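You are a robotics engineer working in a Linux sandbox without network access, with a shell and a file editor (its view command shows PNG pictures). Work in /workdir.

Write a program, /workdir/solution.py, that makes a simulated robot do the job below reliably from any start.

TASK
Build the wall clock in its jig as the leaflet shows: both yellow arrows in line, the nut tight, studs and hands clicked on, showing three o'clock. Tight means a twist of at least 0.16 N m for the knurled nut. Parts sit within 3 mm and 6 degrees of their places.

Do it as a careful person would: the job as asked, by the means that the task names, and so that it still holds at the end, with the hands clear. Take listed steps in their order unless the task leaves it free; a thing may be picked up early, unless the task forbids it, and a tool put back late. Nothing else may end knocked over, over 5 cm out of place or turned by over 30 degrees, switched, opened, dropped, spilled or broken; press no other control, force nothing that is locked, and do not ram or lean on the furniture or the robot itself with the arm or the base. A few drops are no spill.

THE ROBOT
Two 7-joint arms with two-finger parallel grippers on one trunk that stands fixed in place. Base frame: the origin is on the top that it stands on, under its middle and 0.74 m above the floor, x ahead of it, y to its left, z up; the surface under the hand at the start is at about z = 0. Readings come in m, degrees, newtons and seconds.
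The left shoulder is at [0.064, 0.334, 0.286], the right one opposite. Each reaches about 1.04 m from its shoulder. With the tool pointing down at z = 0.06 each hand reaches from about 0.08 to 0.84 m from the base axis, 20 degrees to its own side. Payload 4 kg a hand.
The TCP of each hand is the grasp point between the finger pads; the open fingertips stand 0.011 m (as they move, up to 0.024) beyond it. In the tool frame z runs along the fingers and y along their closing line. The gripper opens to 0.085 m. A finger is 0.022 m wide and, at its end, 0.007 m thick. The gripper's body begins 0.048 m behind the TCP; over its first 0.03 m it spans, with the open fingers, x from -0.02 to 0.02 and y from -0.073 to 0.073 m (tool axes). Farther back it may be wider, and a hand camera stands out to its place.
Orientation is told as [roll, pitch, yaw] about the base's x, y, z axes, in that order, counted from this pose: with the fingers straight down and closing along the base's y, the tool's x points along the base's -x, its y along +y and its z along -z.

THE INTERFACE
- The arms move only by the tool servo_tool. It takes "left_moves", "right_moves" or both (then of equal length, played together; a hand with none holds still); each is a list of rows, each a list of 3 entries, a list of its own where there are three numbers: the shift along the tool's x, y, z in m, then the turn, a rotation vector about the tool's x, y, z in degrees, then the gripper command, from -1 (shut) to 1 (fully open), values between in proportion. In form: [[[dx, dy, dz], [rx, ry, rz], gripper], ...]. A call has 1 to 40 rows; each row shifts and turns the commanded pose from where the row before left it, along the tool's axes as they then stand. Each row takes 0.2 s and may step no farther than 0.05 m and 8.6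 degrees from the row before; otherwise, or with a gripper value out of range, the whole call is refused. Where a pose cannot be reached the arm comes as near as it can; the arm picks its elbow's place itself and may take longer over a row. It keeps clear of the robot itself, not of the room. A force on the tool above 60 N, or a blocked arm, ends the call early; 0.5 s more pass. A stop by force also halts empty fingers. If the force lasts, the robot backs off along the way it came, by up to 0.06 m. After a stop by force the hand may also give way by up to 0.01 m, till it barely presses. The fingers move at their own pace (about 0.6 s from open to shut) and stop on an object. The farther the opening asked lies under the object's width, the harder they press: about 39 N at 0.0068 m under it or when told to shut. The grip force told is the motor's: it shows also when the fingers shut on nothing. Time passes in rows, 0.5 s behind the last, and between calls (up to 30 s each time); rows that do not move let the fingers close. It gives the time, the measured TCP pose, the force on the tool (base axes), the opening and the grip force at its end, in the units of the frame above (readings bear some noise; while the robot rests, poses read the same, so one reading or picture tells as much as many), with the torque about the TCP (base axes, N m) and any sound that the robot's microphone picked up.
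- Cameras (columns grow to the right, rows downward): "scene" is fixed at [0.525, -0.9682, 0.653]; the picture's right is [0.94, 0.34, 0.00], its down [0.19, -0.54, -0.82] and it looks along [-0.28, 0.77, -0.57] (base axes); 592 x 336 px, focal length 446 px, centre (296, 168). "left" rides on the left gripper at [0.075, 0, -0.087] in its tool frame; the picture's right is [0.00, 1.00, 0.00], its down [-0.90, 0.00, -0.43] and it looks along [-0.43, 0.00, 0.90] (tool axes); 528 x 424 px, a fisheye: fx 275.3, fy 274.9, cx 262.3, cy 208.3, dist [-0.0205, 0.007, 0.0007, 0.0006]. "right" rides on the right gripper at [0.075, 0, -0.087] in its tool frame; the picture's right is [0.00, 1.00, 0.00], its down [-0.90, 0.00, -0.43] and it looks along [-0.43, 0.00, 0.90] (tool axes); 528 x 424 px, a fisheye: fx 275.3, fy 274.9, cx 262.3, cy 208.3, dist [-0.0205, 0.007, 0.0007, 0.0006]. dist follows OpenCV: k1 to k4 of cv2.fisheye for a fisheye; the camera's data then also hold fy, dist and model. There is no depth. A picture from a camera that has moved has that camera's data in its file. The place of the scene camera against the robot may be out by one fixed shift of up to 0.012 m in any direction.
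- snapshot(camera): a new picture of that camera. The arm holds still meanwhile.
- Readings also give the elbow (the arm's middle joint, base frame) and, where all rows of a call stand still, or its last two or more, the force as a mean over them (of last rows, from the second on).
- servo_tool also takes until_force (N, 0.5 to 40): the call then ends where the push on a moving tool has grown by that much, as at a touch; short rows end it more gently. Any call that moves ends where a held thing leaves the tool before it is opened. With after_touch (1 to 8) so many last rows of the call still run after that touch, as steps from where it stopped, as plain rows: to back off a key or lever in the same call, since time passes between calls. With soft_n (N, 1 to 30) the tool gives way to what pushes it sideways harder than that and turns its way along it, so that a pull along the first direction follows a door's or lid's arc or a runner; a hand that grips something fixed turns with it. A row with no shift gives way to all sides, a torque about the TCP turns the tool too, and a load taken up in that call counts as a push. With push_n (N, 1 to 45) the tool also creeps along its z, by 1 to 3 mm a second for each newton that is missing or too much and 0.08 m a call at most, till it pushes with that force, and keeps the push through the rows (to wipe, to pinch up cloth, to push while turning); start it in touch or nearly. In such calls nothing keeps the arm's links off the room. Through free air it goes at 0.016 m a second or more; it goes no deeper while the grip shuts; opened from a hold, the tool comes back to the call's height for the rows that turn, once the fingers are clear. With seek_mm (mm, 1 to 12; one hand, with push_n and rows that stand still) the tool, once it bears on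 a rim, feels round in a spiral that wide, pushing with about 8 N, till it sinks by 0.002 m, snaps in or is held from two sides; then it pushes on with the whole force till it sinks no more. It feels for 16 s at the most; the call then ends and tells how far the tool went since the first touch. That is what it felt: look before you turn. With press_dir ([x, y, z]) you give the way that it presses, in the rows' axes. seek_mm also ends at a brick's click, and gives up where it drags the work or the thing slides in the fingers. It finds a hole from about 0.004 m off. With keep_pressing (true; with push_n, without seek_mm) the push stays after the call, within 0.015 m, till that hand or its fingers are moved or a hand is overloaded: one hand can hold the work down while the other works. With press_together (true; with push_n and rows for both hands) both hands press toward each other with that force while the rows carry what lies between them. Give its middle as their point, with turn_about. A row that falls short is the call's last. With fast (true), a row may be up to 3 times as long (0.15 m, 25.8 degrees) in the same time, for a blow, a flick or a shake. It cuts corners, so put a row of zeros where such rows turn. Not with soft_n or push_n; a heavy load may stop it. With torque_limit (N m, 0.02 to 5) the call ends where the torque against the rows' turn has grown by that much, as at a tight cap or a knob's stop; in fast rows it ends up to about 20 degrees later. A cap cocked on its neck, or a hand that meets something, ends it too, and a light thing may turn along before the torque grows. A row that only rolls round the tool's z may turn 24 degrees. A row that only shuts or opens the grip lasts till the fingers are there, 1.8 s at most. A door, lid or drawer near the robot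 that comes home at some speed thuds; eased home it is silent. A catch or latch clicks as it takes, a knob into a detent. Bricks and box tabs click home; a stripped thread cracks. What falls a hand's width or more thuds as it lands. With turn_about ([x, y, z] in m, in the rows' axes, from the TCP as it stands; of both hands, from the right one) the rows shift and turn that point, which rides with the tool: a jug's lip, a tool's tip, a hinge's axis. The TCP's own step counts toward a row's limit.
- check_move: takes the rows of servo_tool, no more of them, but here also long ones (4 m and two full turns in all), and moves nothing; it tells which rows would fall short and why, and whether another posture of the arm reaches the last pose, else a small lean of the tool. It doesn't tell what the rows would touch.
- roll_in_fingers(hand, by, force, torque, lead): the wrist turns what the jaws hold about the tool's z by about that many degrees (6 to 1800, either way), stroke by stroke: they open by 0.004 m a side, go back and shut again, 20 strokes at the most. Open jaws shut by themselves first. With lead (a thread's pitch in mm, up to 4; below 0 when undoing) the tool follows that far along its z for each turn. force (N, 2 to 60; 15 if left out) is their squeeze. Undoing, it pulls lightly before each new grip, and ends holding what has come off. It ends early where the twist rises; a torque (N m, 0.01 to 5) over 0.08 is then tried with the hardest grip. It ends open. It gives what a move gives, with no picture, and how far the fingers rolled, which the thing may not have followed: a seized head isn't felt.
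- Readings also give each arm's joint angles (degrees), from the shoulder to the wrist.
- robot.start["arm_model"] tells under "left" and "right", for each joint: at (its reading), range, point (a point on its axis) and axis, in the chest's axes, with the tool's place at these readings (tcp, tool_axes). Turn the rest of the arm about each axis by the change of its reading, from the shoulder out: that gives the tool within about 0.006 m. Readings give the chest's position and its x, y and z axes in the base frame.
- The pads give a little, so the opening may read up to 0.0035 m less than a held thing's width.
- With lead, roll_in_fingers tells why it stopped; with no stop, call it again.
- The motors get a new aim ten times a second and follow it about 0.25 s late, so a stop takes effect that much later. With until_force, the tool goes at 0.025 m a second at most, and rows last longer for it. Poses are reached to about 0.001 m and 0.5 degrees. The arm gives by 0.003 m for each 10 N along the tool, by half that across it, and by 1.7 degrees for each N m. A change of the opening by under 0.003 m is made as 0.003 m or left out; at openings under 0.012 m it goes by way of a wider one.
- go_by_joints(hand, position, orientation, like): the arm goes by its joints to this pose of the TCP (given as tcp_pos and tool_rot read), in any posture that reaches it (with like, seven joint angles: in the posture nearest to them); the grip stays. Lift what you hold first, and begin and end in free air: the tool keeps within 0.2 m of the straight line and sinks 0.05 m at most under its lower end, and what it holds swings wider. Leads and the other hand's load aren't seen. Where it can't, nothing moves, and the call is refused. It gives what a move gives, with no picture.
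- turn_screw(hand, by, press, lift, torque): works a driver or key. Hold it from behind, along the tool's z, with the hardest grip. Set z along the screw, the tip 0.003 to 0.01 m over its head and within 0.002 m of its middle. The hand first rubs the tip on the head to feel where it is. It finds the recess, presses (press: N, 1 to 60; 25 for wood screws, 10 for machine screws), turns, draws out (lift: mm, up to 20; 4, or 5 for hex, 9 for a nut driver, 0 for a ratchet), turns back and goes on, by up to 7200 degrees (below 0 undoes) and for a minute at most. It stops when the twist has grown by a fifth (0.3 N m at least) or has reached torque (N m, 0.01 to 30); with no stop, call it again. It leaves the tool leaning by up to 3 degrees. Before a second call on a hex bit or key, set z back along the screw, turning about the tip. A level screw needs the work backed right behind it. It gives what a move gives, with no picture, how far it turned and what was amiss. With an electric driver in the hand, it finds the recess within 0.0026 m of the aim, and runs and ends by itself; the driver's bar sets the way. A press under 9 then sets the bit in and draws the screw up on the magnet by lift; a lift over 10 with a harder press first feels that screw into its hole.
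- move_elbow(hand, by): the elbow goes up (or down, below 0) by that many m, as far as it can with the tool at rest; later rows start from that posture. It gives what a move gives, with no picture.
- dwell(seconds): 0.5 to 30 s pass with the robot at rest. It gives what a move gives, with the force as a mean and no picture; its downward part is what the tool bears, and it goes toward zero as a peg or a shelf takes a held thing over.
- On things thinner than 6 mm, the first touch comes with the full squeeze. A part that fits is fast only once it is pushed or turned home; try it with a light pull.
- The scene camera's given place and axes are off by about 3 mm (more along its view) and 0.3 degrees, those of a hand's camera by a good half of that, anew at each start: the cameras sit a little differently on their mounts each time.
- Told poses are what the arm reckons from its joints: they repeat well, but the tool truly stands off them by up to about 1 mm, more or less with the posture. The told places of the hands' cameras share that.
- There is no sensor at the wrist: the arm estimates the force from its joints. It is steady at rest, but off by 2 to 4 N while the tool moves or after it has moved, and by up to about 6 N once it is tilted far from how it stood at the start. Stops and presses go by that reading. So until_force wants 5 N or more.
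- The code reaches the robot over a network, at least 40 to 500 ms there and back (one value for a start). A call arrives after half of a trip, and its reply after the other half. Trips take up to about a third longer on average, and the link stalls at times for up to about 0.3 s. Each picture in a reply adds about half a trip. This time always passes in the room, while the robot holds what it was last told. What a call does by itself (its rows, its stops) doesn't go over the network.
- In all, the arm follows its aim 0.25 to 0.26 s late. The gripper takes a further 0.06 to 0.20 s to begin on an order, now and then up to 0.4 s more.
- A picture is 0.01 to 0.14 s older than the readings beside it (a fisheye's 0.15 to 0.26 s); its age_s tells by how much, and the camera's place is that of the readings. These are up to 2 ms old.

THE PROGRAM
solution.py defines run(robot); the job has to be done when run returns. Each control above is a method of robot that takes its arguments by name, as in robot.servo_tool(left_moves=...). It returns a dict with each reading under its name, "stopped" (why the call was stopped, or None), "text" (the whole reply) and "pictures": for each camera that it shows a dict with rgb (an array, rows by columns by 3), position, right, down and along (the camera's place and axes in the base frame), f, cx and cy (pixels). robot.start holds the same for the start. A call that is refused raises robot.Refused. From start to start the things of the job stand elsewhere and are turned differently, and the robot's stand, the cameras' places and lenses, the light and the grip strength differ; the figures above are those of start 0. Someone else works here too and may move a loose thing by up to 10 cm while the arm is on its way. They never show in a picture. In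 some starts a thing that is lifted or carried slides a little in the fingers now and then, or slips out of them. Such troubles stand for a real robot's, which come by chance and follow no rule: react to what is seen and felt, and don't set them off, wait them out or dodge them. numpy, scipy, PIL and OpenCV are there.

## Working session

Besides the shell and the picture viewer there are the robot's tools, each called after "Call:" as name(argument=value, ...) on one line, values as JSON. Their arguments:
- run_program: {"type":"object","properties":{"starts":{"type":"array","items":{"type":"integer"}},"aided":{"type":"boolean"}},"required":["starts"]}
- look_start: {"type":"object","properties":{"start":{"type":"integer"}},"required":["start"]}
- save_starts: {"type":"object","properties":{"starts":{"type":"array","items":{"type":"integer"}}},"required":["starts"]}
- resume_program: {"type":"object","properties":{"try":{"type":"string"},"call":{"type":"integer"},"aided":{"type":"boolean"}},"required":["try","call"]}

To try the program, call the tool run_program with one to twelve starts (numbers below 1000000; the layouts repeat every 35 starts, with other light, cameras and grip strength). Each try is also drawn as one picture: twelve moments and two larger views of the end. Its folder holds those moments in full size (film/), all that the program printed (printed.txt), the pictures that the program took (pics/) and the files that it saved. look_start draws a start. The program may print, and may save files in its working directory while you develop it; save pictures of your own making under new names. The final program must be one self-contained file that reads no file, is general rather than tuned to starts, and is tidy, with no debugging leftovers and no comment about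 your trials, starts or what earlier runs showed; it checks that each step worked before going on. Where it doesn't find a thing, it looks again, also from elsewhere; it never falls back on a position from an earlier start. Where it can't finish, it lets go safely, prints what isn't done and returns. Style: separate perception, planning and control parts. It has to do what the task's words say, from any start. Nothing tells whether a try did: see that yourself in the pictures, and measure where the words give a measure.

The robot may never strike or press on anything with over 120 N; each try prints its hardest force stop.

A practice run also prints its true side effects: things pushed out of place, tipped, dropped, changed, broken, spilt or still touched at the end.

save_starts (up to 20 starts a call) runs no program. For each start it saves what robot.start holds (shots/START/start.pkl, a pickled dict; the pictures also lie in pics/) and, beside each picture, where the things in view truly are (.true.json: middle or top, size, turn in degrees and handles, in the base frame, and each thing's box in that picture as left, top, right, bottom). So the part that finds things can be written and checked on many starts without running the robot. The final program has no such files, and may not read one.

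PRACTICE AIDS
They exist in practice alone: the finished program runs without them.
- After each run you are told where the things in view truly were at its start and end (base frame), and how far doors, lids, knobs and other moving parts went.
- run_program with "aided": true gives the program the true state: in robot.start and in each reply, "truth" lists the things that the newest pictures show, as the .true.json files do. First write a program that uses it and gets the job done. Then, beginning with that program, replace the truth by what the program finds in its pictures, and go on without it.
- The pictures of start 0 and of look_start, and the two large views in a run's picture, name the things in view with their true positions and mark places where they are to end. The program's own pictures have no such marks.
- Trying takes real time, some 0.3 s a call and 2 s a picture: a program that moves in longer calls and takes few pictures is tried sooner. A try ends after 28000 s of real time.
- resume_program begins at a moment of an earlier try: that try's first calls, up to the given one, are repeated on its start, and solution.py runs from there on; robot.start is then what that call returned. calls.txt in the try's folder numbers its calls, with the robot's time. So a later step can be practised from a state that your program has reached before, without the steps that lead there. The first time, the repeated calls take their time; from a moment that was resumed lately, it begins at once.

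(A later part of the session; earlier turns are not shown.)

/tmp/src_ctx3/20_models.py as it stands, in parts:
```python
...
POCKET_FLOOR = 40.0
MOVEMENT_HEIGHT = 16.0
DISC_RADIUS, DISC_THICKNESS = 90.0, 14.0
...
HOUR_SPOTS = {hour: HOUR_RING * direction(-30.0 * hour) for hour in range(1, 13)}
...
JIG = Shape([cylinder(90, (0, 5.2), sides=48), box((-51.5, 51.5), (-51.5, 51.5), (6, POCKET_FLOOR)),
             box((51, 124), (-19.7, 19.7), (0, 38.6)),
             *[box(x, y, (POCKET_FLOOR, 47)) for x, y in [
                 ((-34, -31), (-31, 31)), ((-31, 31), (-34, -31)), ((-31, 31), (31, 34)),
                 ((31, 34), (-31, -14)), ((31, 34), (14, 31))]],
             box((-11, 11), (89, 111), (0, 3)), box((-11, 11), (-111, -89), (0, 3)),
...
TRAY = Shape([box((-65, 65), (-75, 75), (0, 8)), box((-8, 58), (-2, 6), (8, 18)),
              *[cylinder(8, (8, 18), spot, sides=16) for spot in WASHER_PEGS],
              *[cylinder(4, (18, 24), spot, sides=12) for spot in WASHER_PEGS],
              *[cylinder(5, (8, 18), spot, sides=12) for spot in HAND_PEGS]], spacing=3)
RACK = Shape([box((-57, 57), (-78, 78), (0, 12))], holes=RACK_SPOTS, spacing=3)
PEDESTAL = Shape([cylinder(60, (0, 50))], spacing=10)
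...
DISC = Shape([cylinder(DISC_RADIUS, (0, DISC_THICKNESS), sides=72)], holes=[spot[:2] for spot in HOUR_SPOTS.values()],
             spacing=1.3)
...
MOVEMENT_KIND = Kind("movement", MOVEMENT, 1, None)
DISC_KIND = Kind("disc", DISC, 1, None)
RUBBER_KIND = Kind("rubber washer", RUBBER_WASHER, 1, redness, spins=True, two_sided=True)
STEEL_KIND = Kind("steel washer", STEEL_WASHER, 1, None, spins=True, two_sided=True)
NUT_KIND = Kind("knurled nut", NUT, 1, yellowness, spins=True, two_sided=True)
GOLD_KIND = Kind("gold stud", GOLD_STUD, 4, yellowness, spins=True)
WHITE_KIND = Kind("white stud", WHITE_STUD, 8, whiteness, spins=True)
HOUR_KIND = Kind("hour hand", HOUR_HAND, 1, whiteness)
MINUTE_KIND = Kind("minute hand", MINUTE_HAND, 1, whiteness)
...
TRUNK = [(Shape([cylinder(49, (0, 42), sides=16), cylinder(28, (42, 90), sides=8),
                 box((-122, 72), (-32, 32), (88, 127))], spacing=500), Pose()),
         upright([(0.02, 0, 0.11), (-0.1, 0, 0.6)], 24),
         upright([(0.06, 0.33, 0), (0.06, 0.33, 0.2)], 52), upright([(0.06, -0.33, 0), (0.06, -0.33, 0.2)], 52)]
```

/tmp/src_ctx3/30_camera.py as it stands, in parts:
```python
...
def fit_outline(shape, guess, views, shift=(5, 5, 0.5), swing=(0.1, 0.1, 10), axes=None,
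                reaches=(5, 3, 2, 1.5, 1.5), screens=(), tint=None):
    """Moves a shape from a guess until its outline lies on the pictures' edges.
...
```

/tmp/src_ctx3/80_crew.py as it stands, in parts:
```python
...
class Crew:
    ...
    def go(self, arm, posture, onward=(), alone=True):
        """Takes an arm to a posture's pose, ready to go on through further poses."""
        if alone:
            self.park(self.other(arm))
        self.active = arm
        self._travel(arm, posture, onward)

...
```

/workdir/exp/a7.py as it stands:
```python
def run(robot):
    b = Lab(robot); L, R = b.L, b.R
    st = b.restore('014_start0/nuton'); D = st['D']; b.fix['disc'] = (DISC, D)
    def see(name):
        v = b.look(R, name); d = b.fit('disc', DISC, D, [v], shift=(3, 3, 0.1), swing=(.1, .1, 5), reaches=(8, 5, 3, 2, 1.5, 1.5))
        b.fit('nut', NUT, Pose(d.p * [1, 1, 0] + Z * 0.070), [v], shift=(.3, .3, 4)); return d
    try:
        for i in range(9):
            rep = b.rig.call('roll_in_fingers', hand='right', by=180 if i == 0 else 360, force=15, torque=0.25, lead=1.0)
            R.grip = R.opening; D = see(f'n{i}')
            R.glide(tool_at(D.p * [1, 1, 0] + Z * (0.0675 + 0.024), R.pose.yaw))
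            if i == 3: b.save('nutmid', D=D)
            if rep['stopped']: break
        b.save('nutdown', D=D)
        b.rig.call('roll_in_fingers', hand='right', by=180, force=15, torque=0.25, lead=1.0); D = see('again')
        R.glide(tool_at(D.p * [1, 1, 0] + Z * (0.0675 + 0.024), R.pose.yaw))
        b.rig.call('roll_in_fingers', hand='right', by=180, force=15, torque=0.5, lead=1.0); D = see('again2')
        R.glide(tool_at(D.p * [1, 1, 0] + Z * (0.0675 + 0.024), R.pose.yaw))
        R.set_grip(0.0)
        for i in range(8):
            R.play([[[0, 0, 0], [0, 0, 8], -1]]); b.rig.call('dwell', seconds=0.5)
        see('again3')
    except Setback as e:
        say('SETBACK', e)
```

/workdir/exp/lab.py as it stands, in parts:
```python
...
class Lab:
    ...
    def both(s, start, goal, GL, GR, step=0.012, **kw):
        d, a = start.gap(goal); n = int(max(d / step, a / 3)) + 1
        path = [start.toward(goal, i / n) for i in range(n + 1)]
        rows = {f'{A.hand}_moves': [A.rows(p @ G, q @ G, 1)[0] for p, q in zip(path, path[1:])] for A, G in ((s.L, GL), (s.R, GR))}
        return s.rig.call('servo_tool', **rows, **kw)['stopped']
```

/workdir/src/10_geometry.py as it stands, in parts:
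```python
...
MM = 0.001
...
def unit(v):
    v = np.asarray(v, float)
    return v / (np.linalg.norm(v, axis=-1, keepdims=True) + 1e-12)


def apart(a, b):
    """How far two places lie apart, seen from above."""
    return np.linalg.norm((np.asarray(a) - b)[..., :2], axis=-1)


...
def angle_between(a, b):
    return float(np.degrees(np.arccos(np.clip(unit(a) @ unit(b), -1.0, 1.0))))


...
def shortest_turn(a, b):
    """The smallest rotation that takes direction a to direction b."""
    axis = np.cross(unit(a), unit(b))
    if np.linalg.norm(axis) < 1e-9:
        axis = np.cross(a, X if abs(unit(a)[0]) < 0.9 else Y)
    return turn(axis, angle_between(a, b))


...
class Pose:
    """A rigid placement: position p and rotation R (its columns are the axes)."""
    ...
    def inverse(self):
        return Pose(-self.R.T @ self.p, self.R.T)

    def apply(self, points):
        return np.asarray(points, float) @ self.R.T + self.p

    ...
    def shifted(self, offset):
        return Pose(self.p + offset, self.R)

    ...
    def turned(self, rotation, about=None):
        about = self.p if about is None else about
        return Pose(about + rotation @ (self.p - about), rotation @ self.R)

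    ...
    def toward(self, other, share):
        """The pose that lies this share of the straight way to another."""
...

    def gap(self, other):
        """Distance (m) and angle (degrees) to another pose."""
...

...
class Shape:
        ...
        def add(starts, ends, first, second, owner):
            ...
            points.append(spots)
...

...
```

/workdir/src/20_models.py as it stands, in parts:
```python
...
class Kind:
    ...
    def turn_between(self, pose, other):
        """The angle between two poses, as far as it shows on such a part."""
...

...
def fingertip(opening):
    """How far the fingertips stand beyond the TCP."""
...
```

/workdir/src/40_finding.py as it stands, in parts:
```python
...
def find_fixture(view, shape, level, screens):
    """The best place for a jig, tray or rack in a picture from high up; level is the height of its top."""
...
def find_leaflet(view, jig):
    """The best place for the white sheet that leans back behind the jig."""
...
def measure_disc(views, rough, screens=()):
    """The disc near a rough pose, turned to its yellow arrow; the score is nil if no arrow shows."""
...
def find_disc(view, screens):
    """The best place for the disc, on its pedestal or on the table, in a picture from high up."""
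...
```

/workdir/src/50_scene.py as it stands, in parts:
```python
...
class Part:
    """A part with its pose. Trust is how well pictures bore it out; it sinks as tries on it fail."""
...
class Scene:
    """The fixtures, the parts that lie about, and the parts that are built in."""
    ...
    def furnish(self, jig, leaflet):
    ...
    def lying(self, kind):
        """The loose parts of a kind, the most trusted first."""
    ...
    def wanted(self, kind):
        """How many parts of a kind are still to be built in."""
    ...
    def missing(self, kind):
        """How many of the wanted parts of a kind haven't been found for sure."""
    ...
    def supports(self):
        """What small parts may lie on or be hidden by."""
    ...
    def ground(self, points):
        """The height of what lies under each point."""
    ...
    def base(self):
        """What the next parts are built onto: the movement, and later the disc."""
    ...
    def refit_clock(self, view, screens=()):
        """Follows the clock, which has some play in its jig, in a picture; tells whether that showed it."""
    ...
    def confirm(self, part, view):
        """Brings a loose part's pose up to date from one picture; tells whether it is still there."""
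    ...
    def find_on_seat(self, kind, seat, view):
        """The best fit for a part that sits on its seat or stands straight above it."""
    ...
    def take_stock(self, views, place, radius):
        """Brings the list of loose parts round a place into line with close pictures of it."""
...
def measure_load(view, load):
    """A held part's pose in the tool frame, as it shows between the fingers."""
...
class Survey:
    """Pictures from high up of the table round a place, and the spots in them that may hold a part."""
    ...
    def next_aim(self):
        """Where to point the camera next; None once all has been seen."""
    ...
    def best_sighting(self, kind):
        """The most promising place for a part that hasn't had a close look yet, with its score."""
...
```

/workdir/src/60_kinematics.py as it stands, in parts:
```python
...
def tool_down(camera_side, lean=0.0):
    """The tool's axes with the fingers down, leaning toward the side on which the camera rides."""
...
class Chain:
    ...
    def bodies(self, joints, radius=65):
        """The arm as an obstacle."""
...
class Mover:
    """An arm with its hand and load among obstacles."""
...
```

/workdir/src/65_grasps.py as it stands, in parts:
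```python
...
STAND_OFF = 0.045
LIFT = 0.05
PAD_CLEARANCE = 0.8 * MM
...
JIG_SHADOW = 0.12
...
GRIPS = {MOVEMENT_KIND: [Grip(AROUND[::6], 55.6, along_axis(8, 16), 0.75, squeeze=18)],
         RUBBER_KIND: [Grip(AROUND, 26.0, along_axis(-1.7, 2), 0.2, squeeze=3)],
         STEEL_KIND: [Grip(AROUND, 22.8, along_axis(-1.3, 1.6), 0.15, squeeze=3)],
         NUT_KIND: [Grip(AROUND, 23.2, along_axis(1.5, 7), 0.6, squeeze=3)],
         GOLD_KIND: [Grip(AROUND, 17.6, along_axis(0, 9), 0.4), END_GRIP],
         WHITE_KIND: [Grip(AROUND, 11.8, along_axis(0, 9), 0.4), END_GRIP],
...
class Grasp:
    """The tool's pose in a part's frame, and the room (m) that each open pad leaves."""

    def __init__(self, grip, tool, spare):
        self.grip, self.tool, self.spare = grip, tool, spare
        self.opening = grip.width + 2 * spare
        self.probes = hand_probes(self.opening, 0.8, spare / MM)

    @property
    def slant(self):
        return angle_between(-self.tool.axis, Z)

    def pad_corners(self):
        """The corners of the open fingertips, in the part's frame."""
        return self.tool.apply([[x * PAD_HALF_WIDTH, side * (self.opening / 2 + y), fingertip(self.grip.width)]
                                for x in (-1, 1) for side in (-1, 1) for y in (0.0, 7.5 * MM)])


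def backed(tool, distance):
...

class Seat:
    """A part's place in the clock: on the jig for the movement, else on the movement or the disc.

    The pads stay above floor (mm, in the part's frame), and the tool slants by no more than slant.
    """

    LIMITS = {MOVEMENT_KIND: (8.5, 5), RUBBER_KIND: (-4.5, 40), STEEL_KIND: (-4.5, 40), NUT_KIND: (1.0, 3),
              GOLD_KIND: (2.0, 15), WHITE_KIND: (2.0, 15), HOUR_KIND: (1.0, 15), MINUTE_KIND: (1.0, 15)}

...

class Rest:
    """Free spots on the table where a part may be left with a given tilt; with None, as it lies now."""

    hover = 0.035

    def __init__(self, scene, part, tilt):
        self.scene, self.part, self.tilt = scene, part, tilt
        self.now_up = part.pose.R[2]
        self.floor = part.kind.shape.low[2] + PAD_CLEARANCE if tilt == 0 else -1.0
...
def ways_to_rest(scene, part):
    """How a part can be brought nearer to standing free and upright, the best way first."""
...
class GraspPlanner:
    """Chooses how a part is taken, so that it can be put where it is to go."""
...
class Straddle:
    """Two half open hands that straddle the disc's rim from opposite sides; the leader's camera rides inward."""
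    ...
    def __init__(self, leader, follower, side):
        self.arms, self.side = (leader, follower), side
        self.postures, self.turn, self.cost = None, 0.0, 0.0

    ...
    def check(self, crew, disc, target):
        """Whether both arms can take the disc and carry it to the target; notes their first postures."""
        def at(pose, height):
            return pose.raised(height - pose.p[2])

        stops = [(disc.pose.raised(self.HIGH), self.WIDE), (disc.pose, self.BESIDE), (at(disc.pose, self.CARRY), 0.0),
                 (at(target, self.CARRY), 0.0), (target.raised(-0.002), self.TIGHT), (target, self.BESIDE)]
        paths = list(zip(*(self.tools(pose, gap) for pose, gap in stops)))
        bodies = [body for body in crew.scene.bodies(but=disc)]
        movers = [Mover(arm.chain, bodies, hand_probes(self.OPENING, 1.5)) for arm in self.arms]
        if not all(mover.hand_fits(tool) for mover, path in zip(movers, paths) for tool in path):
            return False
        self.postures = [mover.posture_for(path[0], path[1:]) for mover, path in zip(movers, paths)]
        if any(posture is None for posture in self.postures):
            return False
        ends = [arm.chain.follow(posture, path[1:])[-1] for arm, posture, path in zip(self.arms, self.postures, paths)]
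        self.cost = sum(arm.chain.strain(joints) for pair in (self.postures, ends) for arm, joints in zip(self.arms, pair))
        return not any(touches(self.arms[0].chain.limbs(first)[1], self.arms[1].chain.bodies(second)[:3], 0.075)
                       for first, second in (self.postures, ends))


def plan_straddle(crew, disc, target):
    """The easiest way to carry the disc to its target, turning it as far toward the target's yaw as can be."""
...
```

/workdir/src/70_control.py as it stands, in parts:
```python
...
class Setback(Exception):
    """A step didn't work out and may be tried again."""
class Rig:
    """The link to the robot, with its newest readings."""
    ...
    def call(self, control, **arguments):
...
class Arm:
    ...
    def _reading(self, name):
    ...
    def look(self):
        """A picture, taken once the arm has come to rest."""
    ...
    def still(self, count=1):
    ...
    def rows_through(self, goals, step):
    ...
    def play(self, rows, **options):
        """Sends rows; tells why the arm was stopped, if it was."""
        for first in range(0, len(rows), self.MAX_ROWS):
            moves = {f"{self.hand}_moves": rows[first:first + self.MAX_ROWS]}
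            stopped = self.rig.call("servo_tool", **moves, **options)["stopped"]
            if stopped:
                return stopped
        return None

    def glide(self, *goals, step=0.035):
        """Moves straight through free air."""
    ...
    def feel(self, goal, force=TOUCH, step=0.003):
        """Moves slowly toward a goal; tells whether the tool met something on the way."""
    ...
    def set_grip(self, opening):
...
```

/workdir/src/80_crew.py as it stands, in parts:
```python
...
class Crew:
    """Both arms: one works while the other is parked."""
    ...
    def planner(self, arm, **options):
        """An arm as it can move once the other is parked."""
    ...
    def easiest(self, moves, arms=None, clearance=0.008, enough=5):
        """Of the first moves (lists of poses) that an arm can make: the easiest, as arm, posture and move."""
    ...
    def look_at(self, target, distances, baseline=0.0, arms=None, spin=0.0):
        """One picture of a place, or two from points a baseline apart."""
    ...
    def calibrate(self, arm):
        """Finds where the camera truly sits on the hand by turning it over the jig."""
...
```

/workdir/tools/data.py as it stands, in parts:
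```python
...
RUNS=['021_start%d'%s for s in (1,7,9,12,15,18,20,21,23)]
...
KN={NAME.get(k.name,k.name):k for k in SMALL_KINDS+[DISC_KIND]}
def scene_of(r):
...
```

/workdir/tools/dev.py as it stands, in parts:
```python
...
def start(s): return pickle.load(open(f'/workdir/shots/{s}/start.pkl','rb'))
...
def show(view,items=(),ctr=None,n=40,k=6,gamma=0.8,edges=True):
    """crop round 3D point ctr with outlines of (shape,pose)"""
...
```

```bash
cd /workdir && cat > src/82_search.py <<'EOF'


# ======================================================================================
# Control: looking about
# ======================================================================================

class Finder:
    """Takes the cameras to wherever the scene isn't known well enough."""

    OVERVIEWS = [(0.25, 0.0, 0.4), (0.3, 0.2, 0.4), (0.3, -0.2, 0.4), (0.4, 0.0, 0.42)]
    FROM_HIGH, FROM_NEAR = (0.34, 0.30, 0.38), (0.18, 0.21, 0.25)
    BENCH_RADIUS = 0.56

    def __init__(self, crew):
        self.crew, self.scene = crew, crew.scene
        self.unseen_fixtures = [(RACK, 0.012, 0.75), (TRAY, 0.008, 0.55)]
        self.spin = 0.0

    def find_jig(self):
        """Finds the jig and the leaflet from high up, and calibrates both cameras on the jig."""
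        crew, scene = self.crew, self.scene
        for arm in crew.arms():
            if arm.pose.p[2] < 0.34:
                arm.glide(arm.pose.raised(0.36 - arm.pose.p[2]))
        for place in self.OVERVIEWS:
            try:
                arm, posture, _ = crew.easiest(lambda _: [[Pose(place, tool_down(side))] for side in (180, 150, 210)])
                crew.go(arm, posture)
            except Setback:
                continue
            view = crew.look(arm)
            jig = find_fixture(view, JIG, POCKET_FLOOR * MM, TRUNK)
            leaflet = find_leaflet(view, jig.pose)
            if jig.score > 0.45 and leaflet.score > 0.6:
                scene.furnish(jig.pose, leaflet.pose)
                first, second = (crew.calibrate(arm) for arm in crew.arms())
                scene.furnish(first.toward(second, 0.5), leaflet.pose)
                return
        raise Setback("the jig and the leaflet aren't in sight")

    def take_inventory(self):
        """Finds the other fixtures and as many of the parts as show."""
        survey = Survey(self.scene, self.scene.jig.p, self.BENCH_RADIUS)
        while (self.unseen_fixtures or self.scene.missing(DISC_KIND)) and self._widen(survey):
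            self._note_fixtures(survey.views[-1])
            self._note_disc(survey.views[-1])
        for kind in SMALL_KINDS:
            self._comb(kind, survey)

    def _widen(self, survey):
        """Adds a picture to a survey; tells whether there was anything left to see."""
        while (aim := survey.next_aim()) is not None:
            try:
                survey.views += self.crew.look_at(aim, self.FROM_HIGH, spin=self.spin)
                return True
            except Setback:
                continue
        return False

    def _note_fixtures(self, view):
        for entry in list(self.unseen_fixtures):
            shape, level, least_score = entry
            fit = find_fixture(view, shape, level, self.scene.room[1:] + self.scene.supports())
            if fit.score > least_score:
                self.scene.fixtures.append((shape, fit.pose))
                self.unseen_fixtures.remove(entry)

    def _note_disc(self, view):
        if self.scene.missing(DISC_KIND):
            fit = find_disc(view, self.scene.room[1:])
            if fit.score > DISC_KIND.least_score:
                self._inspect_disc(fit.pose)

    def _inspect_disc(self, rough):
        scene = self.scene
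        scene.loose = [part for part in scene.loose if part.kind is not DISC_KIND]
        fit = measure_disc(self._close_pictures(rough.p + Z * DISC_THICKNESS * MM, 0.07), rough, scene.room[1:])
        if fit.score > DISC_KIND.least_score:
            scene.loose.append(Part(DISC_KIND, fit.pose))
            raised = fit.pose.p[2] > 0.03 and apart(fit.pose.p, scene.jig.p) > JIG_SHADOW
            if raised and all(shape is not PEDESTAL for shape, _ in scene.fixtures):
                scene.fixtures.append((PEDESTAL, Pose(fit.pose.p * [1.0, 1.0, 0.0])))

    def _close_pictures(self, place, farther=0.0):
        distances = np.add(self.FROM_NEAR, farther)
        try:
            return self.crew.look_at(place, distances, 0.12, spin=self.spin)
        except Setback:
            return self.crew.look_at(place, distances, 0.06, spin=self.spin)

    def inspect(self, place):
        """Brings what is known round a place up to date."""
        self.scene.take_stock(self._close_pictures(place), place, 0.05)

    def _comb(self, kind, survey, spared=0):
        """Inspects a survey's likely spots until no more than so many parts of a kind are missing."""
        misses = 0
        while self.scene.missing(kind) > spared and misses < 6:
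            score, place = survey.best_sighting(kind)
            if score < 0.45 and self._widen(survey):
                continue
            if score < 0.25:
                return
            before = self.scene.missing(kind)
            survey.checked.append(place)
            try:
                self.inspect(place)
            except Setback:
                pass
            misses += self.scene.missing(kind) >= before

    def _search(self, kind, place, spared):
        """Looks for a part round a place, then on the whole bench, then once more from other sides."""
        bench = self.scene.jig.p, self.BENCH_RADIUS
        for self.spin, area in ((0.0, (place, 0.2)), (0.0, bench), (120.0, bench)):
            survey = Survey(self.scene, *area)
            if kind is DISC_KIND:
                while self.scene.missing(kind) and self._widen(survey):
                    self._note_disc(survey.views[-1])
            else:
                self._comb(kind, survey, spared)
        self.spin = 0.0

    def refresh(self):
        """Measures the parts that may have moved, and searches for those that have gone."""
        for part in [part for part in self.scene.loose if not part.measured]:
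            if part not in self.scene.loose:
                continue
            before = self.scene.missing(part.kind)
            if part.kind is DISC_KIND:
                self._inspect_disc(part.pose)
            else:
                self.inspect(part.middle)
                self.scene.loose = [other for other in self.scene.loose if other is not part]
            self._search(part.kind, part.middle, before)

    def parts(self, kind):
        """The loose parts of a kind, freshly measured where need be; there is at least one."""
        self.refresh()
        if not self.scene.lying(kind):
            self._search(kind, self.scene.jig.p, self.scene.wanted(kind) - 1)
        if not self.scene.lying(kind):
            raise Setback(f"no {kind.name} is in sight")
        return self.scene.lying(kind)
EOF
cat > src/85_handling.py <<'EOF'


# ======================================================================================
# Control: handling parts
# ======================================================================================

def heard_snap(reply):
    return "snap" in reply["text"] or "click" in reply["text"]


class Handler:
    """Takes a part with one hand, and sets it down or puts it into the clock."""

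    PUSH = 20.0
    PECKS = [(0.0, 0.0), (1.0, 0.0), (-1.0, 0.0), (0.0, 1.0), (0.0, -1.0), (2.0, 0.0), (-2.0, 0.0)]
    PRESS_OPENINGS = {RUBBER_KIND: 0.014, STEEL_KIND: 0.014, HOUR_KIND: 0.007, MINUTE_KIND: 0.007}
    NUT_TWIST = 0.25

    def __init__(self, crew):
        self.crew, self.scene, self.rig = crew, crew.scene, crew.rig
        self.planner = GraspPlanner(crew)

    def pick(self, transfer):
        arm, part, grasp = transfer.arm, transfer.part, transfer.grasp
        arm.set_grip(grasp.opening)
        self.crew.go(arm, transfer.posture, [part.pose @ grasp.tool, (part.pose @ grasp.tool).raised(LIFT)])
        if not self.scene.confirm(part, self.crew.look(arm)):
            raise Setback(f"the {part.kind.name} isn't where it was")
        tool = part.pose @ grasp.tool
        part.measured = False
        pads = part.pose.apply(grasp.pad_corners())
        flat = part.kind in WASHER_KINDS and (pads[:, 2] - self.scene.ground(pads)).min() < 1.5 * MM
        arm.glide(backed(tool, 0.012))
        arm.feel(tool.raised(-3.5 * MM if flat else 0.0), 8.0)
        if (tool.p - arm.pose.p) @ tool.axis > (3.5 if flat else 2.5) * MM:
            arm.glide(backed(tool, STAND_OFF))
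            raise Setback(f"something is in the way at the {part.kind.name}")
        arm.set_grip(grasp.grip.clench)
        if not arm.holds(grasp.grip.width):
            self.let_go(arm, grasp)
            raise Setback(f"the fingers missed the {part.kind.name}")
        arm.load = Load(part.kind, grasp, arm.pose.inverse() @ part.pose)
        self.scene.loose.remove(part)
        arm.glide(arm.pose.raised(LIFT))

    def let_go(self, arm, grasp):
        """Opens the fingers and draws the hand back."""
        arm.set_grip(grasp.opening)
        arm.load = None
        arm.glide(backed(arm.pose, 0.02), backed(arm.pose, 0.02).raised(0.025))

    def _bring(self, arm, goal):
        """Takes the load to above its goal; gives the tool's pose at the goal."""
        landing = self.planner.landing(self.crew.planner(arm), goal, arm.load.grasp, arm.joints)
        if landing is None:
            raise Setback(f"the {arm.load.kind.name} can't be put down as it is held")
        _, posture, tool = landing
        self.crew.go(arm, posture, [tool])
        if not arm.holds(arm.load.grasp.grip.width):
            raise Setback(f"the {arm.load.kind.name} slipped out of the fingers")
        return tool

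    def set_down(self, arm, rest):
        tool, load = self._bring(arm, rest), arm.load
        arm.glide(tool.raised(0.007))
        arm.feel(tool.raised(-0.004), 5.0, MM)
        self.scene.loose.append(Part(load.kind, arm.pose @ load.pose, measured=False))
        self.let_go(arm, load.grasp)

    def _take_aim(self, arm, seat):
        """The tool's pose that puts the load on its seat, by a picture of both."""
        load, view = arm.load, self.crew.look(arm)
        fit = measure_load(view, load)
        if fit.score > 0.8 * load.kind.least_score:
            load.place(fit.pose)
        held = arm.pose @ load.pose
        if self.scene.built and not self.scene.refit_clock(view, [(load.kind.shape, held)]):
            raise Setback("the clock doesn't show in its jig")
        if not seat.suits(load.grasp):
            raise Setback(f"the {load.kind.name} has slid in the fingers")
        target = Pose(seat.pose.p, shortest_turn(held.axis, Z) @ held.R) if load.kind.spins else seat.pose
        return target @ load.pose.inverse()

    def put_in(self, arm, seat):
        """Puts the load on its seat and notes it as built in."""
        self._bring(arm, seat)
        drive = self._click_in if seat.clicks else self._lower
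        for _ in range(3):
            tool = self._take_aim(arm, seat)
            arm.glide(tool.raised(seat.hover), tool.raised(seat.clearance))
            outcome = drive(arm, seat, tool)
            if outcome is not None:
                break
            arm.glide(tool.raised(seat.hover))
        else:
            raise Setback(f"the {seat.name} doesn't go onto its seat")
        grasp, arm.load = arm.load.grasp, None
        part = Part(seat.kind, arm.pose @ grasp.tool.inverse(), measured=False)
        self.scene.loose.append(part)
        if seat.kind is NUT_KIND:
            self._tighten(arm, seat, part)
        else:
            self.let_go(arm, grasp)
            self._check(arm, seat, part, outcome)

    def _lower(self, arm, seat, tool):
        """Lowers the load, trying beside a spot that blocks it. True once it is on, else None."""
        goal = tool.raised(seat.drop(arm.load.grasp) if seat.kind in WASHER_KINDS else -4 * MM)
        for peck in self.PECKS:
            aside = arm.pose.R @ np.r_[peck, 0.0] * [MM, MM, 0.0]
            if any(peck):
                arm.glide(arm.pose.raised(0.002), tool.shifted(aside).raised(arm.pose.p[2] + 0.002 - tool.p[2]))
            arm.feel(goal.shifted(aside), step=(1 if seat.kind is NUT_KIND else 2) * MM)
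            if not arm.holds(arm.load.grasp.grip.width):
                raise Setback(f"the {seat.name} slipped out of the fingers")
            if arm.pose.p[2] - tool.p[2] < seat.catch:
                return True
        return None

    def _click_in(self, arm, seat, tool):
        """Pushes the load home. Tells whether it clicked; None if it didn't find its way in."""
        down = (arm.pose.R.T @ -Z).tolist()
        clicked = False
        if seat.kind in HAND_KINDS:
            arm.feel(tool.raised(-0.008), self.PUSH, 2 * MM)
            clicked = heard_snap(self.rig.readings)
        for _ in range(2):
            if clicked or arm.pose.p[2] - tool.p[2] < 1.5 * MM:
                break
            arm.play(arm.still(2), push_n=self.PUSH, seek_mm=4 if seat.kind in STUD_KINDS else 3, press_dir=down)
            clicked = heard_snap(self.rig.readings)
        return clicked if clicked or arm.pose.p[2] - tool.p[2] < seat.catch else None

    def _build_in(self, part, pose):
        self.scene.loose.remove(part)
        self.scene.built.append(Part(part.kind, pose))

    def _check(self, arm, seat, part, felt_home):
        """Notes a part as built in if touch and sight bear that out; presses it home if it stands proud."""
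        if seat.clicks and felt_home:
            return self._build_in(part, seat.pose)
        view = self.crew.look(arm)
        if self.scene.built:
            self.scene.refit_clock(view, [part.body])
        fit = self.scene.find_on_seat(seat.kind, seat.pose, view)
        seen = fit.score > seat.kind.least_score
        if seat.kind is MOVEMENT_KIND and seen:
            self._build_in(part, fit.pose)
        elif seat.kind in WASHER_KINDS and not (seen and fit.pose.p[2] > seat.pose.p[2] + 2.5 * MM):
            self._build_in(part, seat.pose)
        elif seen:
            part.pose = fit.pose
            self.finish(seat, part)
        else:
            raise Setback(f"the {seat.name} doesn't show on its seat")

    def _hover_over(self, place, opening, arms=None):
        """Takes a hand to above a place on the clock, fingers down; gives the arm."""
        def moves(arm):
            for side in (0, 45, -45, 90, -90, 135, -135, 180):
                tool = Pose(place + Z * fingertip(opening), tool_down(arm.pose.yaw + side))
                yield [tool.raised(0.04), tool.raised(0.015)]

        arm, posture, move = self.crew.easiest(moves, arms, clearance=0.0)
        arm.set_grip(opening)
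        self.crew.go(arm, posture, move[1:])
        self.scene.refit_clock(self.crew.look(arm))
        return arm

    def finish(self, seat, part):
        """Brings home a part that already stands on its seat."""
        part.measured = False
        if seat.kind is NUT_KIND:
            arm = self._hover_over(part.pose.p, 0.035, [self.crew.right])
            self._straddle_nut(arm)
            return self._tighten(arm, seat, part)
        opening, top = self.PRESS_OPENINGS.get(seat.kind, 0.0), seat.kind.shape.high[2]
        arm = self._hover_over(part.pose.p + Z * top, opening)
        home = Pose(seat.pose.p + Z * (top + fingertip(opening)), tool_down(arm.pose.yaw))
        arm.glide(home.raised(0.03), home.raised(max(0.0, part.pose.p[2] - seat.pose.p[2]) + 0.008))
        arm.feel(home.raised(-0.009), self.PUSH if seat.clicks else 10.0, 1.5 * MM)
        proud = arm.pose.p[2] - home.p[2]
        arm.glide(home.raised(0.04))
        if abs(proud) > 2.5 * MM:
            raise Setback(f"the {seat.name} doesn't go home under the fingertips")
        self._build_in(part, seat.pose)

    def _straddle_nut(self, arm):
        """Sets the open fingers on either side of the nut, just above the disc."""
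        tip = self.scene.base.pose.p + Z * (DISC_THICKNESS + 1.8) * MM
        tool = Pose(tip + Z * fingertip(GRIPS[NUT_KIND][0].width), tool_down(arm.pose.yaw))
        arm.glide(tool.raised(max(0.0, arm.pose.p[2] - tool.p[2])), tool)

    def _tighten(self, arm, seat, part):
        """Runs the nut down its thread until the twist rises."""
        for _ in range(10):
            stopped = self.rig.call("roll_in_fingers", hand=arm.hand, by=360, force=15, torque=self.NUT_TWIST,
                                    lead=1.0)["stopped"] or ""
            arm.grip = arm.opening
            view = self.crew.look(arm)
            self.scene.refit_clock(view, [part.body])
            if "twist" in stopped:
                break
            self._straddle_nut(arm)
        arm.glide(arm.pose.raised(0.04))
        fit = self.scene.find_on_seat(NUT_KIND, seat.pose, self.crew.look(arm))
        if "twist" not in stopped or fit.score < NUT_KIND.least_score or fit.pose.p[2] > seat.pose.p[2] + 2.5 * MM:
            raise Setback("the nut isn't down and tight")
        self._build_in(part, seat.pose)

    def recover(self):
        """Gets the hands clear after a setback, and sets down what they still hold."""
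        for arm in self.crew.arms():
            if arm.load is not None and not arm.holds(arm.load.grasp.grip.width):
                fallen = arm.pose @ arm.load.pose
                level = self.scene.ground(fallen.p[None])[0] + 0.005
                self.scene.loose.append(Part(arm.load.kind, fallen.raised(level - fallen.p[2]), measured=False))
                arm.load = None
            if arm.pose.p[2] < 0.15:
                arm.play(arm.rows_through([arm.pose.raised(0.03)], 0.02))
            if arm.load is not None:
                held = Part(arm.load.kind, arm.pose @ arm.load.pose)
                rests = (rest for rest in ways_to_rest(self.scene, held) if rest.lean(arm.load.grasp.tool.R) is not None)
                self.set_down(arm, next(rests, Rest(self.scene, held, None)))


class DiscCarrier:
    """Carries the disc between both hands, for it is wider than the fingers open."""

    def __init__(self, crew):
        self.crew, self.scene, self.rig = crew, crew.scene, crew.rig
        self.straddle = None

    def _play(self, paths, **options):
        """Moves both tools along their paths of poses, in step."""
        moves = {f"{arm.hand}_moves": [arm.rows(a, b, 1)[0] for a, b in zip(path, path[1:])]
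                 for arm, path in zip(self.straddle.arms, paths)}
        return self.rig.call("servo_tool", **moves, **options)["stopped"]

    def _reach(self, disc, gap, rows, **options):
        """Sets the hands at a gap from the rim."""
        return self._play([[arm.pose.toward(tool, share) for share in np.linspace(0, 1, rows + 1)]
                           for arm, tool in zip(self.straddle.arms, self.straddle.tools(disc, gap))], **options)

    def _shift(self, start, goal, step, **options):
        """Moves the held disc from one pose to another; gives where it should now be."""
        leader = self.straddle.arms[0]
        distance, angle = start.gap(goal)
        way = [start.toward(goal, share) for share in np.linspace(0, 1, min(39, int(max(distance / step, angle / 3))) + 2)]
        holds = [start.inverse() @ arm.pose for arm in self.straddle.arms]
        if self._play([[pose @ hold for pose in way] for hold in holds], **options) and not options:
            raise Setback("the disc met something on its way")
        return leader.pose @ holds[0].inverse()

    def _see(self, guess):
        """The disc's pose in the leader's picture, near a guess."""
        view = self.crew.look(self.straddle.arms[0])
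        fit = fit_outline(DISC, guess, [view], (3, 3, 3), (2, 2, 2), reaches=(8, 6, 4, 3, 2, 1.5, 1.5))
        if fit.score < DISC_KIND.least_score or fit.pose.tilt > 6:
            raise Setback("the disc isn't where it should be")
        return fit.pose

    def _approach(self, disc):
        paths = zip(self.straddle.tools(disc.pose, Straddle.BESIDE), self.straddle.tools(disc.pose, Straddle.TIGHT))
        for arm, posture, onward in zip(self.straddle.arms, self.straddle.postures, paths):
            arm.set_grip(Straddle.OPENING)
            self.crew.go(arm, posture, onward, alone=arm is self.straddle.arms[0])
        fit = measure_disc([self.crew.look(self.straddle.arms[0])], disc.pose)
        if fit.score < DISC_KIND.least_score:
            raise Setback("the disc isn't where it was")
        disc.pose = fit.pose

    def _let_go(self):
        """Parts the hands, raises them and parks one."""
        arms = self.straddle.arms
        outward = unit((arms[0].pose.p - arms[1].pose.p) * [1.0, 1.0, 0.0])
        for out, up, rows in ((0.013, 0.0, 6), (0.0, 0.06, 3), (0.02, 0.0, 1)):
            self._play([[arm.pose.shifted((sense * out * outward + up * Z) * share) for share in np.linspace(0, 1, rows + 1)]
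                        for arm, sense in zip(arms, (1, -1))])

    def carry(self, disc, seat):
        """Takes the disc over the shaft and down onto the jig's pegs; notes it as built in if it sits right."""
        self.straddle, goal = plan_straddle(self.crew, disc, seat.pose)
        if self.straddle is None:
            raise Setback("the two hands can't get at the disc")
        leader = self.straddle.arms[0]
        self.scene.refit_clock(self.crew.look_at(goal.p, Finder.FROM_NEAR, arms=[leader])[0], [disc.body])
        goal = Pose(seat.pose.p, goal.R)
        disc.measured = False
        try:
            self._approach(disc)
            self._reach(disc.pose.raised(0.022), Straddle.BESIDE, 3)
            if self._reach(disc.pose, Straddle.BESIDE, 8, until_force=8.0):
                raise Setback("something is in the way beside the disc")
            self._reach(disc.pose, Straddle.TIGHT, 10)
            disc.pose = self._see(disc.pose)
            high = goal.raised(Straddle.CARRY - goal.p[2])
            for stop, step in ((disc.pose.raised(high.p[2] - disc.pose.p[2]), 0.008), (high, 0.012),
                               (goal.raised(0.022), 0.006)):
                disc.pose = self._shift(disc.pose, stop, step)
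                disc.pose = self._see(disc.pose)
            disc.pose = self._shift(disc.pose, goal.raised(-0.004), 0.002, until_force=6.0)
        finally:
            if apart(leader.pose.p, self.straddle.arms[1].pose.p) < 2 * (Straddle.TOUCH + 0.015):
                self._let_go()
        disc.pose = self._see(disc.pose)
        if abs(disc.pose.p[2] - seat.pose.p[2]) > 2 * MM or disc.pose.gap(seat.pose)[1] > 3.0:
            raise Setback("the disc doesn't sit right yet")
        self.scene.loose.remove(disc)
        self.scene.built.append(Part(DISC_KIND, Pose.level([*disc.pose.p[:2], DISC_LEVEL * MM], disc.pose.yaw)))
EOF
cat > src/90_job.py <<'EOF'


# ======================================================================================
# The job
# ======================================================================================

class Job:
    """The leaflet's steps, each one tried until it has been seen or felt to work."""

    TRIES = 10

    def __init__(self, robot):
        self.scene = Scene()
        self.crew = Crew(Rig(robot), self.scene)
        self.finder, self.handler = Finder(self.crew), Handler(self.crew)
        self.planner = self.handler.planner
        self.todo = leaflet_steps(self.scene)

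    def _persist(self, step, *arguments):
        """Repeats a step, getting clear after each setback, until it tells that it is done."""
        for _ in range(self.TRIES):
            try:
                self.handler.recover() if self.troubled else None
                self.troubled = False
                if step(*arguments):
                    return
            except Setback as setback:
                print(f"Setback: {setback}.")
                self.troubled = True
        raise Setback("too many tries")

    troubled = False

    def _set_aside(self, parts):
        """Moves the first part that can be moved to a free spot, nearer to upright if it can be."""
        for part in parts:
            transfer = self.planner.transfer(part, ways_to_rest(self.scene, part))
            if transfer is not None:
                self.handler.pick(transfer)
                self.handler.set_down(transfer.arm, transfer.goal)
                return True
        return False

    def _clear_jig(self):
        """Takes one stray part from where the disc would cover it; tells whether none is left."""
        self.finder.refresh()
        return not self._set_aside(part for part in self.scene.loose if part.kind not in (MOVEMENT_KIND, DISC_KIND)
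                                   and apart(part.middle, self.scene.jig.p) < JIG_SHADOW)

    def _install(self, seat):
        """Makes one move toward filling a seat; tells whether it is filled."""
        parts = self.finder.parts(seat.kind)
        if seat.kind is DISC_KIND:
            DiscCarrier(self.crew).carry(parts[0], seat)
            return True
        for part in filter(seat.bears, parts):
            self.handler.finish(seat, part)
            return True
        choices = [[self.crew.right], None] if seat.kind is NUT_KIND else [None]
        for part, arms in itertools.product(parts, choices):
            transfer = self.planner.transfer(part, [seat], arms)
            if transfer is not None:
                self.handler.pick(transfer)
                self.handler.put_in(transfer.arm, seat)
                return True
        neighbours = sorted((part for part in self.scene.loose if part.kind is not DISC_KIND),
                            key=lambda part: apart(part.middle, parts[0].middle))
        if not self._set_aside(parts + neighbours[1:3]):
            parts[0].measured = False
            raise Setback(f"no hand gets at the {seat.kind.name}")
        return False

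    def build(self):
        self.finder.find_jig()
        self._persist(lambda: self.finder.take_inventory() or True)
        self._persist(self._clear_jig)
        while self.todo:
            self._persist(self._install, self.todo[0])
            self.todo.pop(0)

    def withdraw(self):
        """Sets down what the hands hold and takes them clear of the work."""
        for step in (self.handler.recover, *(functools.partial(self.crew.park, arm) for arm in self.crew.arms())):
            try:
                step()
            except Setback as setback:
                print(f"Setback: {setback}.")


def run(robot):
    job = Job(robot)
    try:
        job.build()
    except Setback as setback:
        print(f"Giving up: {setback}.")
    job.withdraw()
    print("Not done: " + ", ".join(seat.name for seat in job.todo) if job.todo else "The clock is built.")
EOF
python3 - <<'EOF'
import re
p='/workdir/src/65_grasps.py'; s=open(p).read()
a=s.index('class Seat:'); b=s.index('class Rest:')
s=s[:a]+'''class Load:
    """A part in a hand, with its pose in the tool frame."""

    def __init__(self, kind, grasp, pose):
        """The pads have centred the part and squared it to their closing line."""
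        self.kind, self.grasp = kind, grasp
        centre = pose.apply(grasp.grip.centre)
        self.place(pose.turned(shortest_turn(pose.R @ grasp.tool.R[:, 1], Y), centre).shifted(-centre[1] * Y))

    def place(self, pose):
        self.pose, self.grasp = pose, Grasp(self.grasp.grip, pose.inverse(), self.grasp.spare)


class Seat:
    """A part's place in the clock: on the jig for the movement, else on the movement or the disc.

    In mm from the seat: the pads stay above floor, and below catch a part can no longer miss its way.
    The tool slants by no more than slant.
    """

    LIMITS = {MOVEMENT_KIND: (8.5, 2.5, 5), DISC_KIND: (0.0, 0.0, 0), RUBBER_KIND: (-4.5, 16.0, 40),
              STEEL_KIND: (-4.5, 6.0, 40), NUT_KIND: (1.0, 9.0, 3), GOLD_KIND: (2.0, 4.0, 15),
              WHITE_KIND: (2.0, 4.0, 15), HOUR_KIND: (1.0, 4.0, 15), MINUTE_KIND: (1.0, 4.0, 15)}

    def __init__(self, scene, kind, offset, yaw=0.0, name=None):
        self.scene, self.kind, self.name = scene, kind, name or kind.name
        self.offset = Pose.level(np.array(offset) * MM, yaw)
        floor, catch, self.slant = self.LIMITS[kind]
        self.floor, self.catch = floor * MM, catch * MM
        self.on_shaft = kind is not MOVEMENT_KIND and kind not in STUD_KINDS
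        self.clicks = kind in STUD_KINDS + HAND_KINDS

    @property
    def pose(self):
        if self.kind is DISC_KIND:
            return Pose([*self.scene.base.pose.p[:2], DISC_LEVEL * MM], self.scene.jig.R)
        return (self.scene.jig if self.kind is MOVEMENT_KIND else self.scene.base.pose) @ self.offset

    @property
    def clearance(self):
        """How high over the seat the held part begins to feel its way down."""
        if self.on_shaft:
            return (SHAFT_TOP + 3) * MM - self.pose.p[2]
        return 0.012 if self.kind is MOVEMENT_KIND else 0.009

    @property
    def hover(self):
        """How high over the seat the held part is looked at."""
        return self.clearance + 0.012 if self.on_shaft else 0.035

    def lean(self, axes):
        """How far the tool leans here if it holds the part with these axes; None if it can't."""
        slant = angle_between(-axes[:, 2], Z)
        return slant if slant <= self.slant else None

    def suits(self, grasp):
        """Whether a part can still be put in that has shifted in the fingers."""
        return grasp.slant < self.slant + 6 and grasp.pad_corners()[:, 2].min() > self.floor - 2.5 * MM

    def bears(self, part):
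        """Whether a loose part stands on the seat, or over it, so that it only has to be driven home."""
        return (self.kind is not MOVEMENT_KIND and apart(part.pose.p, self.pose.p) < 3.5 * MM
                and self.kind.turn_between(part.pose, self.pose) < (15 if self.kind.spins else 5))

    def drop(self, grasp):
        """How far above the seat the part is let go, so that the pads stay clear."""
        return max(0.0, PAD_CLEARANCE - grasp.pad_corners()[:, 2].min())

    def tools(self, grasp):
        spins = range(0, 360, 20) if self.kind.spins else [0]
        return [[(self.pose @ Pose.level(np.zeros(3), spin) @ grasp.tool).raised(self.drop(grasp)) for spin in spins]]


def leaflet_steps(scene):
    """The seats in the order in which the leaflet fills them."""
    hours = sorted(HOUR_SPOTS, key=lambda hour: (hour % 3 > 0, hour % 12))
    studs = [Seat(scene, WHITE_KIND if hour % 3 else GOLD_KIND, HOUR_SPOTS[hour] + Z * DISC_THICKNESS,
                  name=f"stud at {hour}") for hour in hours]
    return [Seat(scene, MOVEMENT_KIND, Z * POCKET_FLOOR), Seat(scene, RUBBER_KIND, Z * MOVEMENT_HEIGHT),
            Seat(scene, DISC_KIND, Z * 0), Seat(scene, STEEL_KIND, Z * DISC_THICKNESS), Seat(scene, NUT_KIND, Z * 15.3),
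            *studs, Seat(scene, HOUR_KIND, Z * 24.4, yaw=-90.0), Seat(scene, MINUTE_KIND, Z * 32.2)]


'''+s[b:]
s=s.replace("self.postures, self.turn, self.cost = None, 0.0, 0.0","self.postures, self.cost = None, 0.0")
s=s.replace("bodies = [body for body in crew.scene.bodies(but=disc)]\n        movers = [Mover(arm.chain, bodies, hand_probes","movers = [Mover(arm.chain, crew.scene.bodies(but=disc), hand_probes")
open(p,'w').write(s)
p='/workdir/src/70_control.py'; s=open(p).read()
s=s.replace('''    @property
    def force(self):
        return self._reading("wrist_force")
''','''    def holds(self, width):
        """Whether the fingers press on something of about this width."""
        return self._reading("gripper_force") > 3.0 and abs(self.opening - width) < 4 * MM
''')
open(p,'w').write(s)
EOF
cat > /tmp/t20.py <<'EOF'
# planner check on the scenes of run 021
import os
for f in sorted(__import__('glob').glob('/workdir/src/[0-9]*.py')): pass
exec(open('/workdir/tools/data.py').read())
for f in sorted(glob.glob('/workdir/src/[7-9]*.py')): exec(compile(open(f).read(),f,'exec'))
out={**pickle.load(open('/tmp/t10_0.pkl','rb')),**pickle.load(open('/tmp/t10_1.pkl','rb'))}; KK={k.name:k for k in KN.values()}
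class R: pass
for r in RUNS[int(sys.argv[1])::2]:
    d,sc=scene_of(r); robot=R(); robot.start=start(int(r[9:])); crew=Crew(Rig(robot),sc); pl=GraspPlanner(crew)
    sc.fixtures.append((PEDESTAL,Pose(sc.loose[0].pose.p*[1,1,0])))
    sc.loose+=[Part(KK[n],Pose(p,Rr),tr) for n,p,Rr,tr in out[r][0]]; o=[]
    for seat in leaflet_steps(sc):
        parts=sc.lying(seat.kind); t=time.time()
        if not parts: o.append(seat.name[:4]+':none'); continue
        p=parts[0]; tilt=p.pose.tilt
        if seat.kind is DISC_KIND:
            s,g=plan_straddle(crew,p,seat.pose); o.append('disc %s %s %.1fs'%(s and s.arms[0].hand[0],s and s.side,time.time()-t))
        else:
            tr=pl.transfer(p,[seat]); how='S'
            if tr is None: tr=pl.transfer(p,ways_to_rest(sc,p)); how='R%s'%(tr and tr.goal.tilt)
            o.append('%s%d:%s%s %.0fs'%(seat.kind.name[:2],tilt,how,tr and '%s%.1f'%(tr.arm.hand[0],tr.cost),time.time()-t))
        sc.loose.remove(p); sc.built.append(Part(seat.kind,seat.pose))
    print(r[9:],' | '.join(o),flush=True)
EOF
ls /tmp/t10_*.pkl; export OMP_NUM_THREADS=1; (timeout 500 python3 /tmp/t20.py 0 > /tmp/o0 2>&1 & timeout 500 python3 /tmp/t20.py 1 > /tmp/o1 2>&1; wait); cat /tmp/o0 /tmp/o1
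```

```text
/tmp/t10_0.pkl
/tmp/t10_1.pkl
1 mo0:R0l1.1 0s | ru0:Sl0.6 1s | disc l 130 2.3s | st0:Sl0.9 2s | kn10:Sr1.7 1s | go0:Sr1.6 2s | go0:Sr1.5 2s | go0:Sl1.1 1s | stud:none | wh89:RNoneNone 1s | wh89:R0r4.0 1s | wh90:RNonel0.3 1s | wh110:R90r5.9 2s | wh90:R0l4.0 1s | wh90:RNonel1.2 2s | wh89:RNonel2.0 1s | stud:none | ho0:Sl0.7 0s | mi11:Sl1.1 0s
9 mo0:R0r3.3 1s | ru0:Sr0.6 1s | disc r 230 1.5s | st0:Sr0.7 1s | kn0:Sr1.2 1s | go0:Sr1.0 1s | go27:Sl5.6 0s | go0:Sr1.1 0s | go8:Sr2.4 3s | wh90:RNoner4.9 1s | wh94:RNoner0.6 1s | wh84:RNoner3.5 1s | wh89:RNoner1.5 2s | wh84:RNoner1.1 2s | wh90:RNoner2.0 2s | stud:none | stud:none | ho0:Sr1.0 1s | mi2:Sr2.0 0s
15 mo0:Sl1.6 0s | ru0:Sl0.6 1s | disc l 130 2.3s | st0:Sl0.9 1s | kn27:Sl2.9 0s | go7:Sr3.1 2s | go0:Sl1.4 1s | go0:Sr2.3 3s | stud:none | wh90:RNonel0.5 1s | wh85:R0r4.9 1s | wh90:RNonel0.4 1s | wh82:RNonel0.4 1s | wh90:R0r5.3 1s | wh89:RNoner1.4 1s | wh90:R0r5.5 1s | stud:none | ho22:Sl1.6 0s | mi38:RNoneNone 0s
20 mo0:R0l0.7 1s | ru0:Sl0.6 1s | disc l 130 2.2s | st0:Sl0.9 1s | kn0:Sr1.2 1s | go165:RNoneNone 2s | go0:Sl0.9 1s | go0:Sl0.9 0s | stud:none | wh90:R0r6.0 1s | wh84:RNonel0.6 1s | wh89:RNonel2.6 2s | wh89:RNonel2.1 1s | wh90:RNonel0.6 1s | wh84:RNonel3.3 1s | wh89:R0r3.9 1s | stud:none | ho45:RNoneNone 0s | mi89:RNonel2.6 1s
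23 mo0:R0l0.6 1s | ru0:Sl0.5 1s | disc l 130 2.4s | st0:Sl0.8 2s | kn0:Sr1.3 1s | go7:R0l2.4 3s | go0:Sl1.0 1s | go0:RNoneNone 7s | stud:none | wh165:R90l6.0 3s | wh90:R0r6.0 1s | wh90:RNoneNone 1s | wh89:RNonel0.5 1s | wh88:RNonel0.9 1s | wh89:R0r5.7 1s | wh30:RNoneNone 7s | stud:none | ho0:Sl0.6 0s | mi0:R0l0.6 1s
7 mo0:Sl0.9 0s | ru0:Sl0.6 1s | disc l 130 2.2s | st0:Sl0.9 1s | kn34:Sl1.1 0s | go0:Sr1.6 2s | go7:Sl1.4 1s | go8:Sl3.4 1s | stud:none | wh90:R0l3.9 1s | wh90:RNoneNone 1s | wh90:RNonel0.4 1s | wh89:R0l3.6 1s | wh80:RNonel1.6 1s | wh87:RNonel0.5 1s | stud:none | stud:none | ho0:Sl0.6 0s | mi0:Sl0.9 1s
12 mo0:R0l0.8 1s | ru0:Sl0.5 1s | disc r 90 4.4s | st0:Sl0.6 1s | kn10:Sl1.5 1s | go5:Sl1.1 1s | go0:Sr1.8 2s | go74:Sr7.3 0s | stud:none | wh92:RNonel1.9 1s | wh90:RNoneNone 1s | wh162:R90r5.7 4s | wh90:R0l5.4 1s | wh90:R0r4.8 1s | wh89:RNonel2.0 1s | stud:none | stud:none | ho0:Sl0.6 0s | mi24:Sl1.6 0s
18 mo0:Sl1.3 0s | ru0:Sl0.6 1s | disc l 130 2.3s | st0:Sl0.9 2s | kn18:Sr1.2 1s | go171:R90r5.1 3s | go0:Sr1.6 2s | go179:RNoneNone 2s | go0:Sr1.8 2s | wh90:RNonel0.4 1s | wh98:RNonel1.8 1s | wh77:R0r4.1 1s | wh90:RNonel0.5 1s | wh90:R0l5.3 1s | wh90:RNonel1.7 1s | wh90:R0l5.7 1s | stud:none | ho20:Sl1.1 0s | mi0:Sl0.9 1s
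21 mo0:Sr2.2 0s | ru0:Sr0.8 1s | disc r 230 1.5s | st0:Sr0.9 1s | kn0:Sr1.3 1s | go8:Sr1.2 0s | go10:RNoneNone 4s | go0:Sr2.3 2s | go0:Sr1.3 1s | wh90:RNoner4.6 1s | wh90:R0r4.2 1s | wh89:RNoner0.5 1s | wh87:RNoneNone 1s | wh89:RNoner0.6 1s | wh90:R0l5.2 1s | stud:none | stud:none | ho0:Sr1.1 1s | mi27:Sr3.0 1s
```

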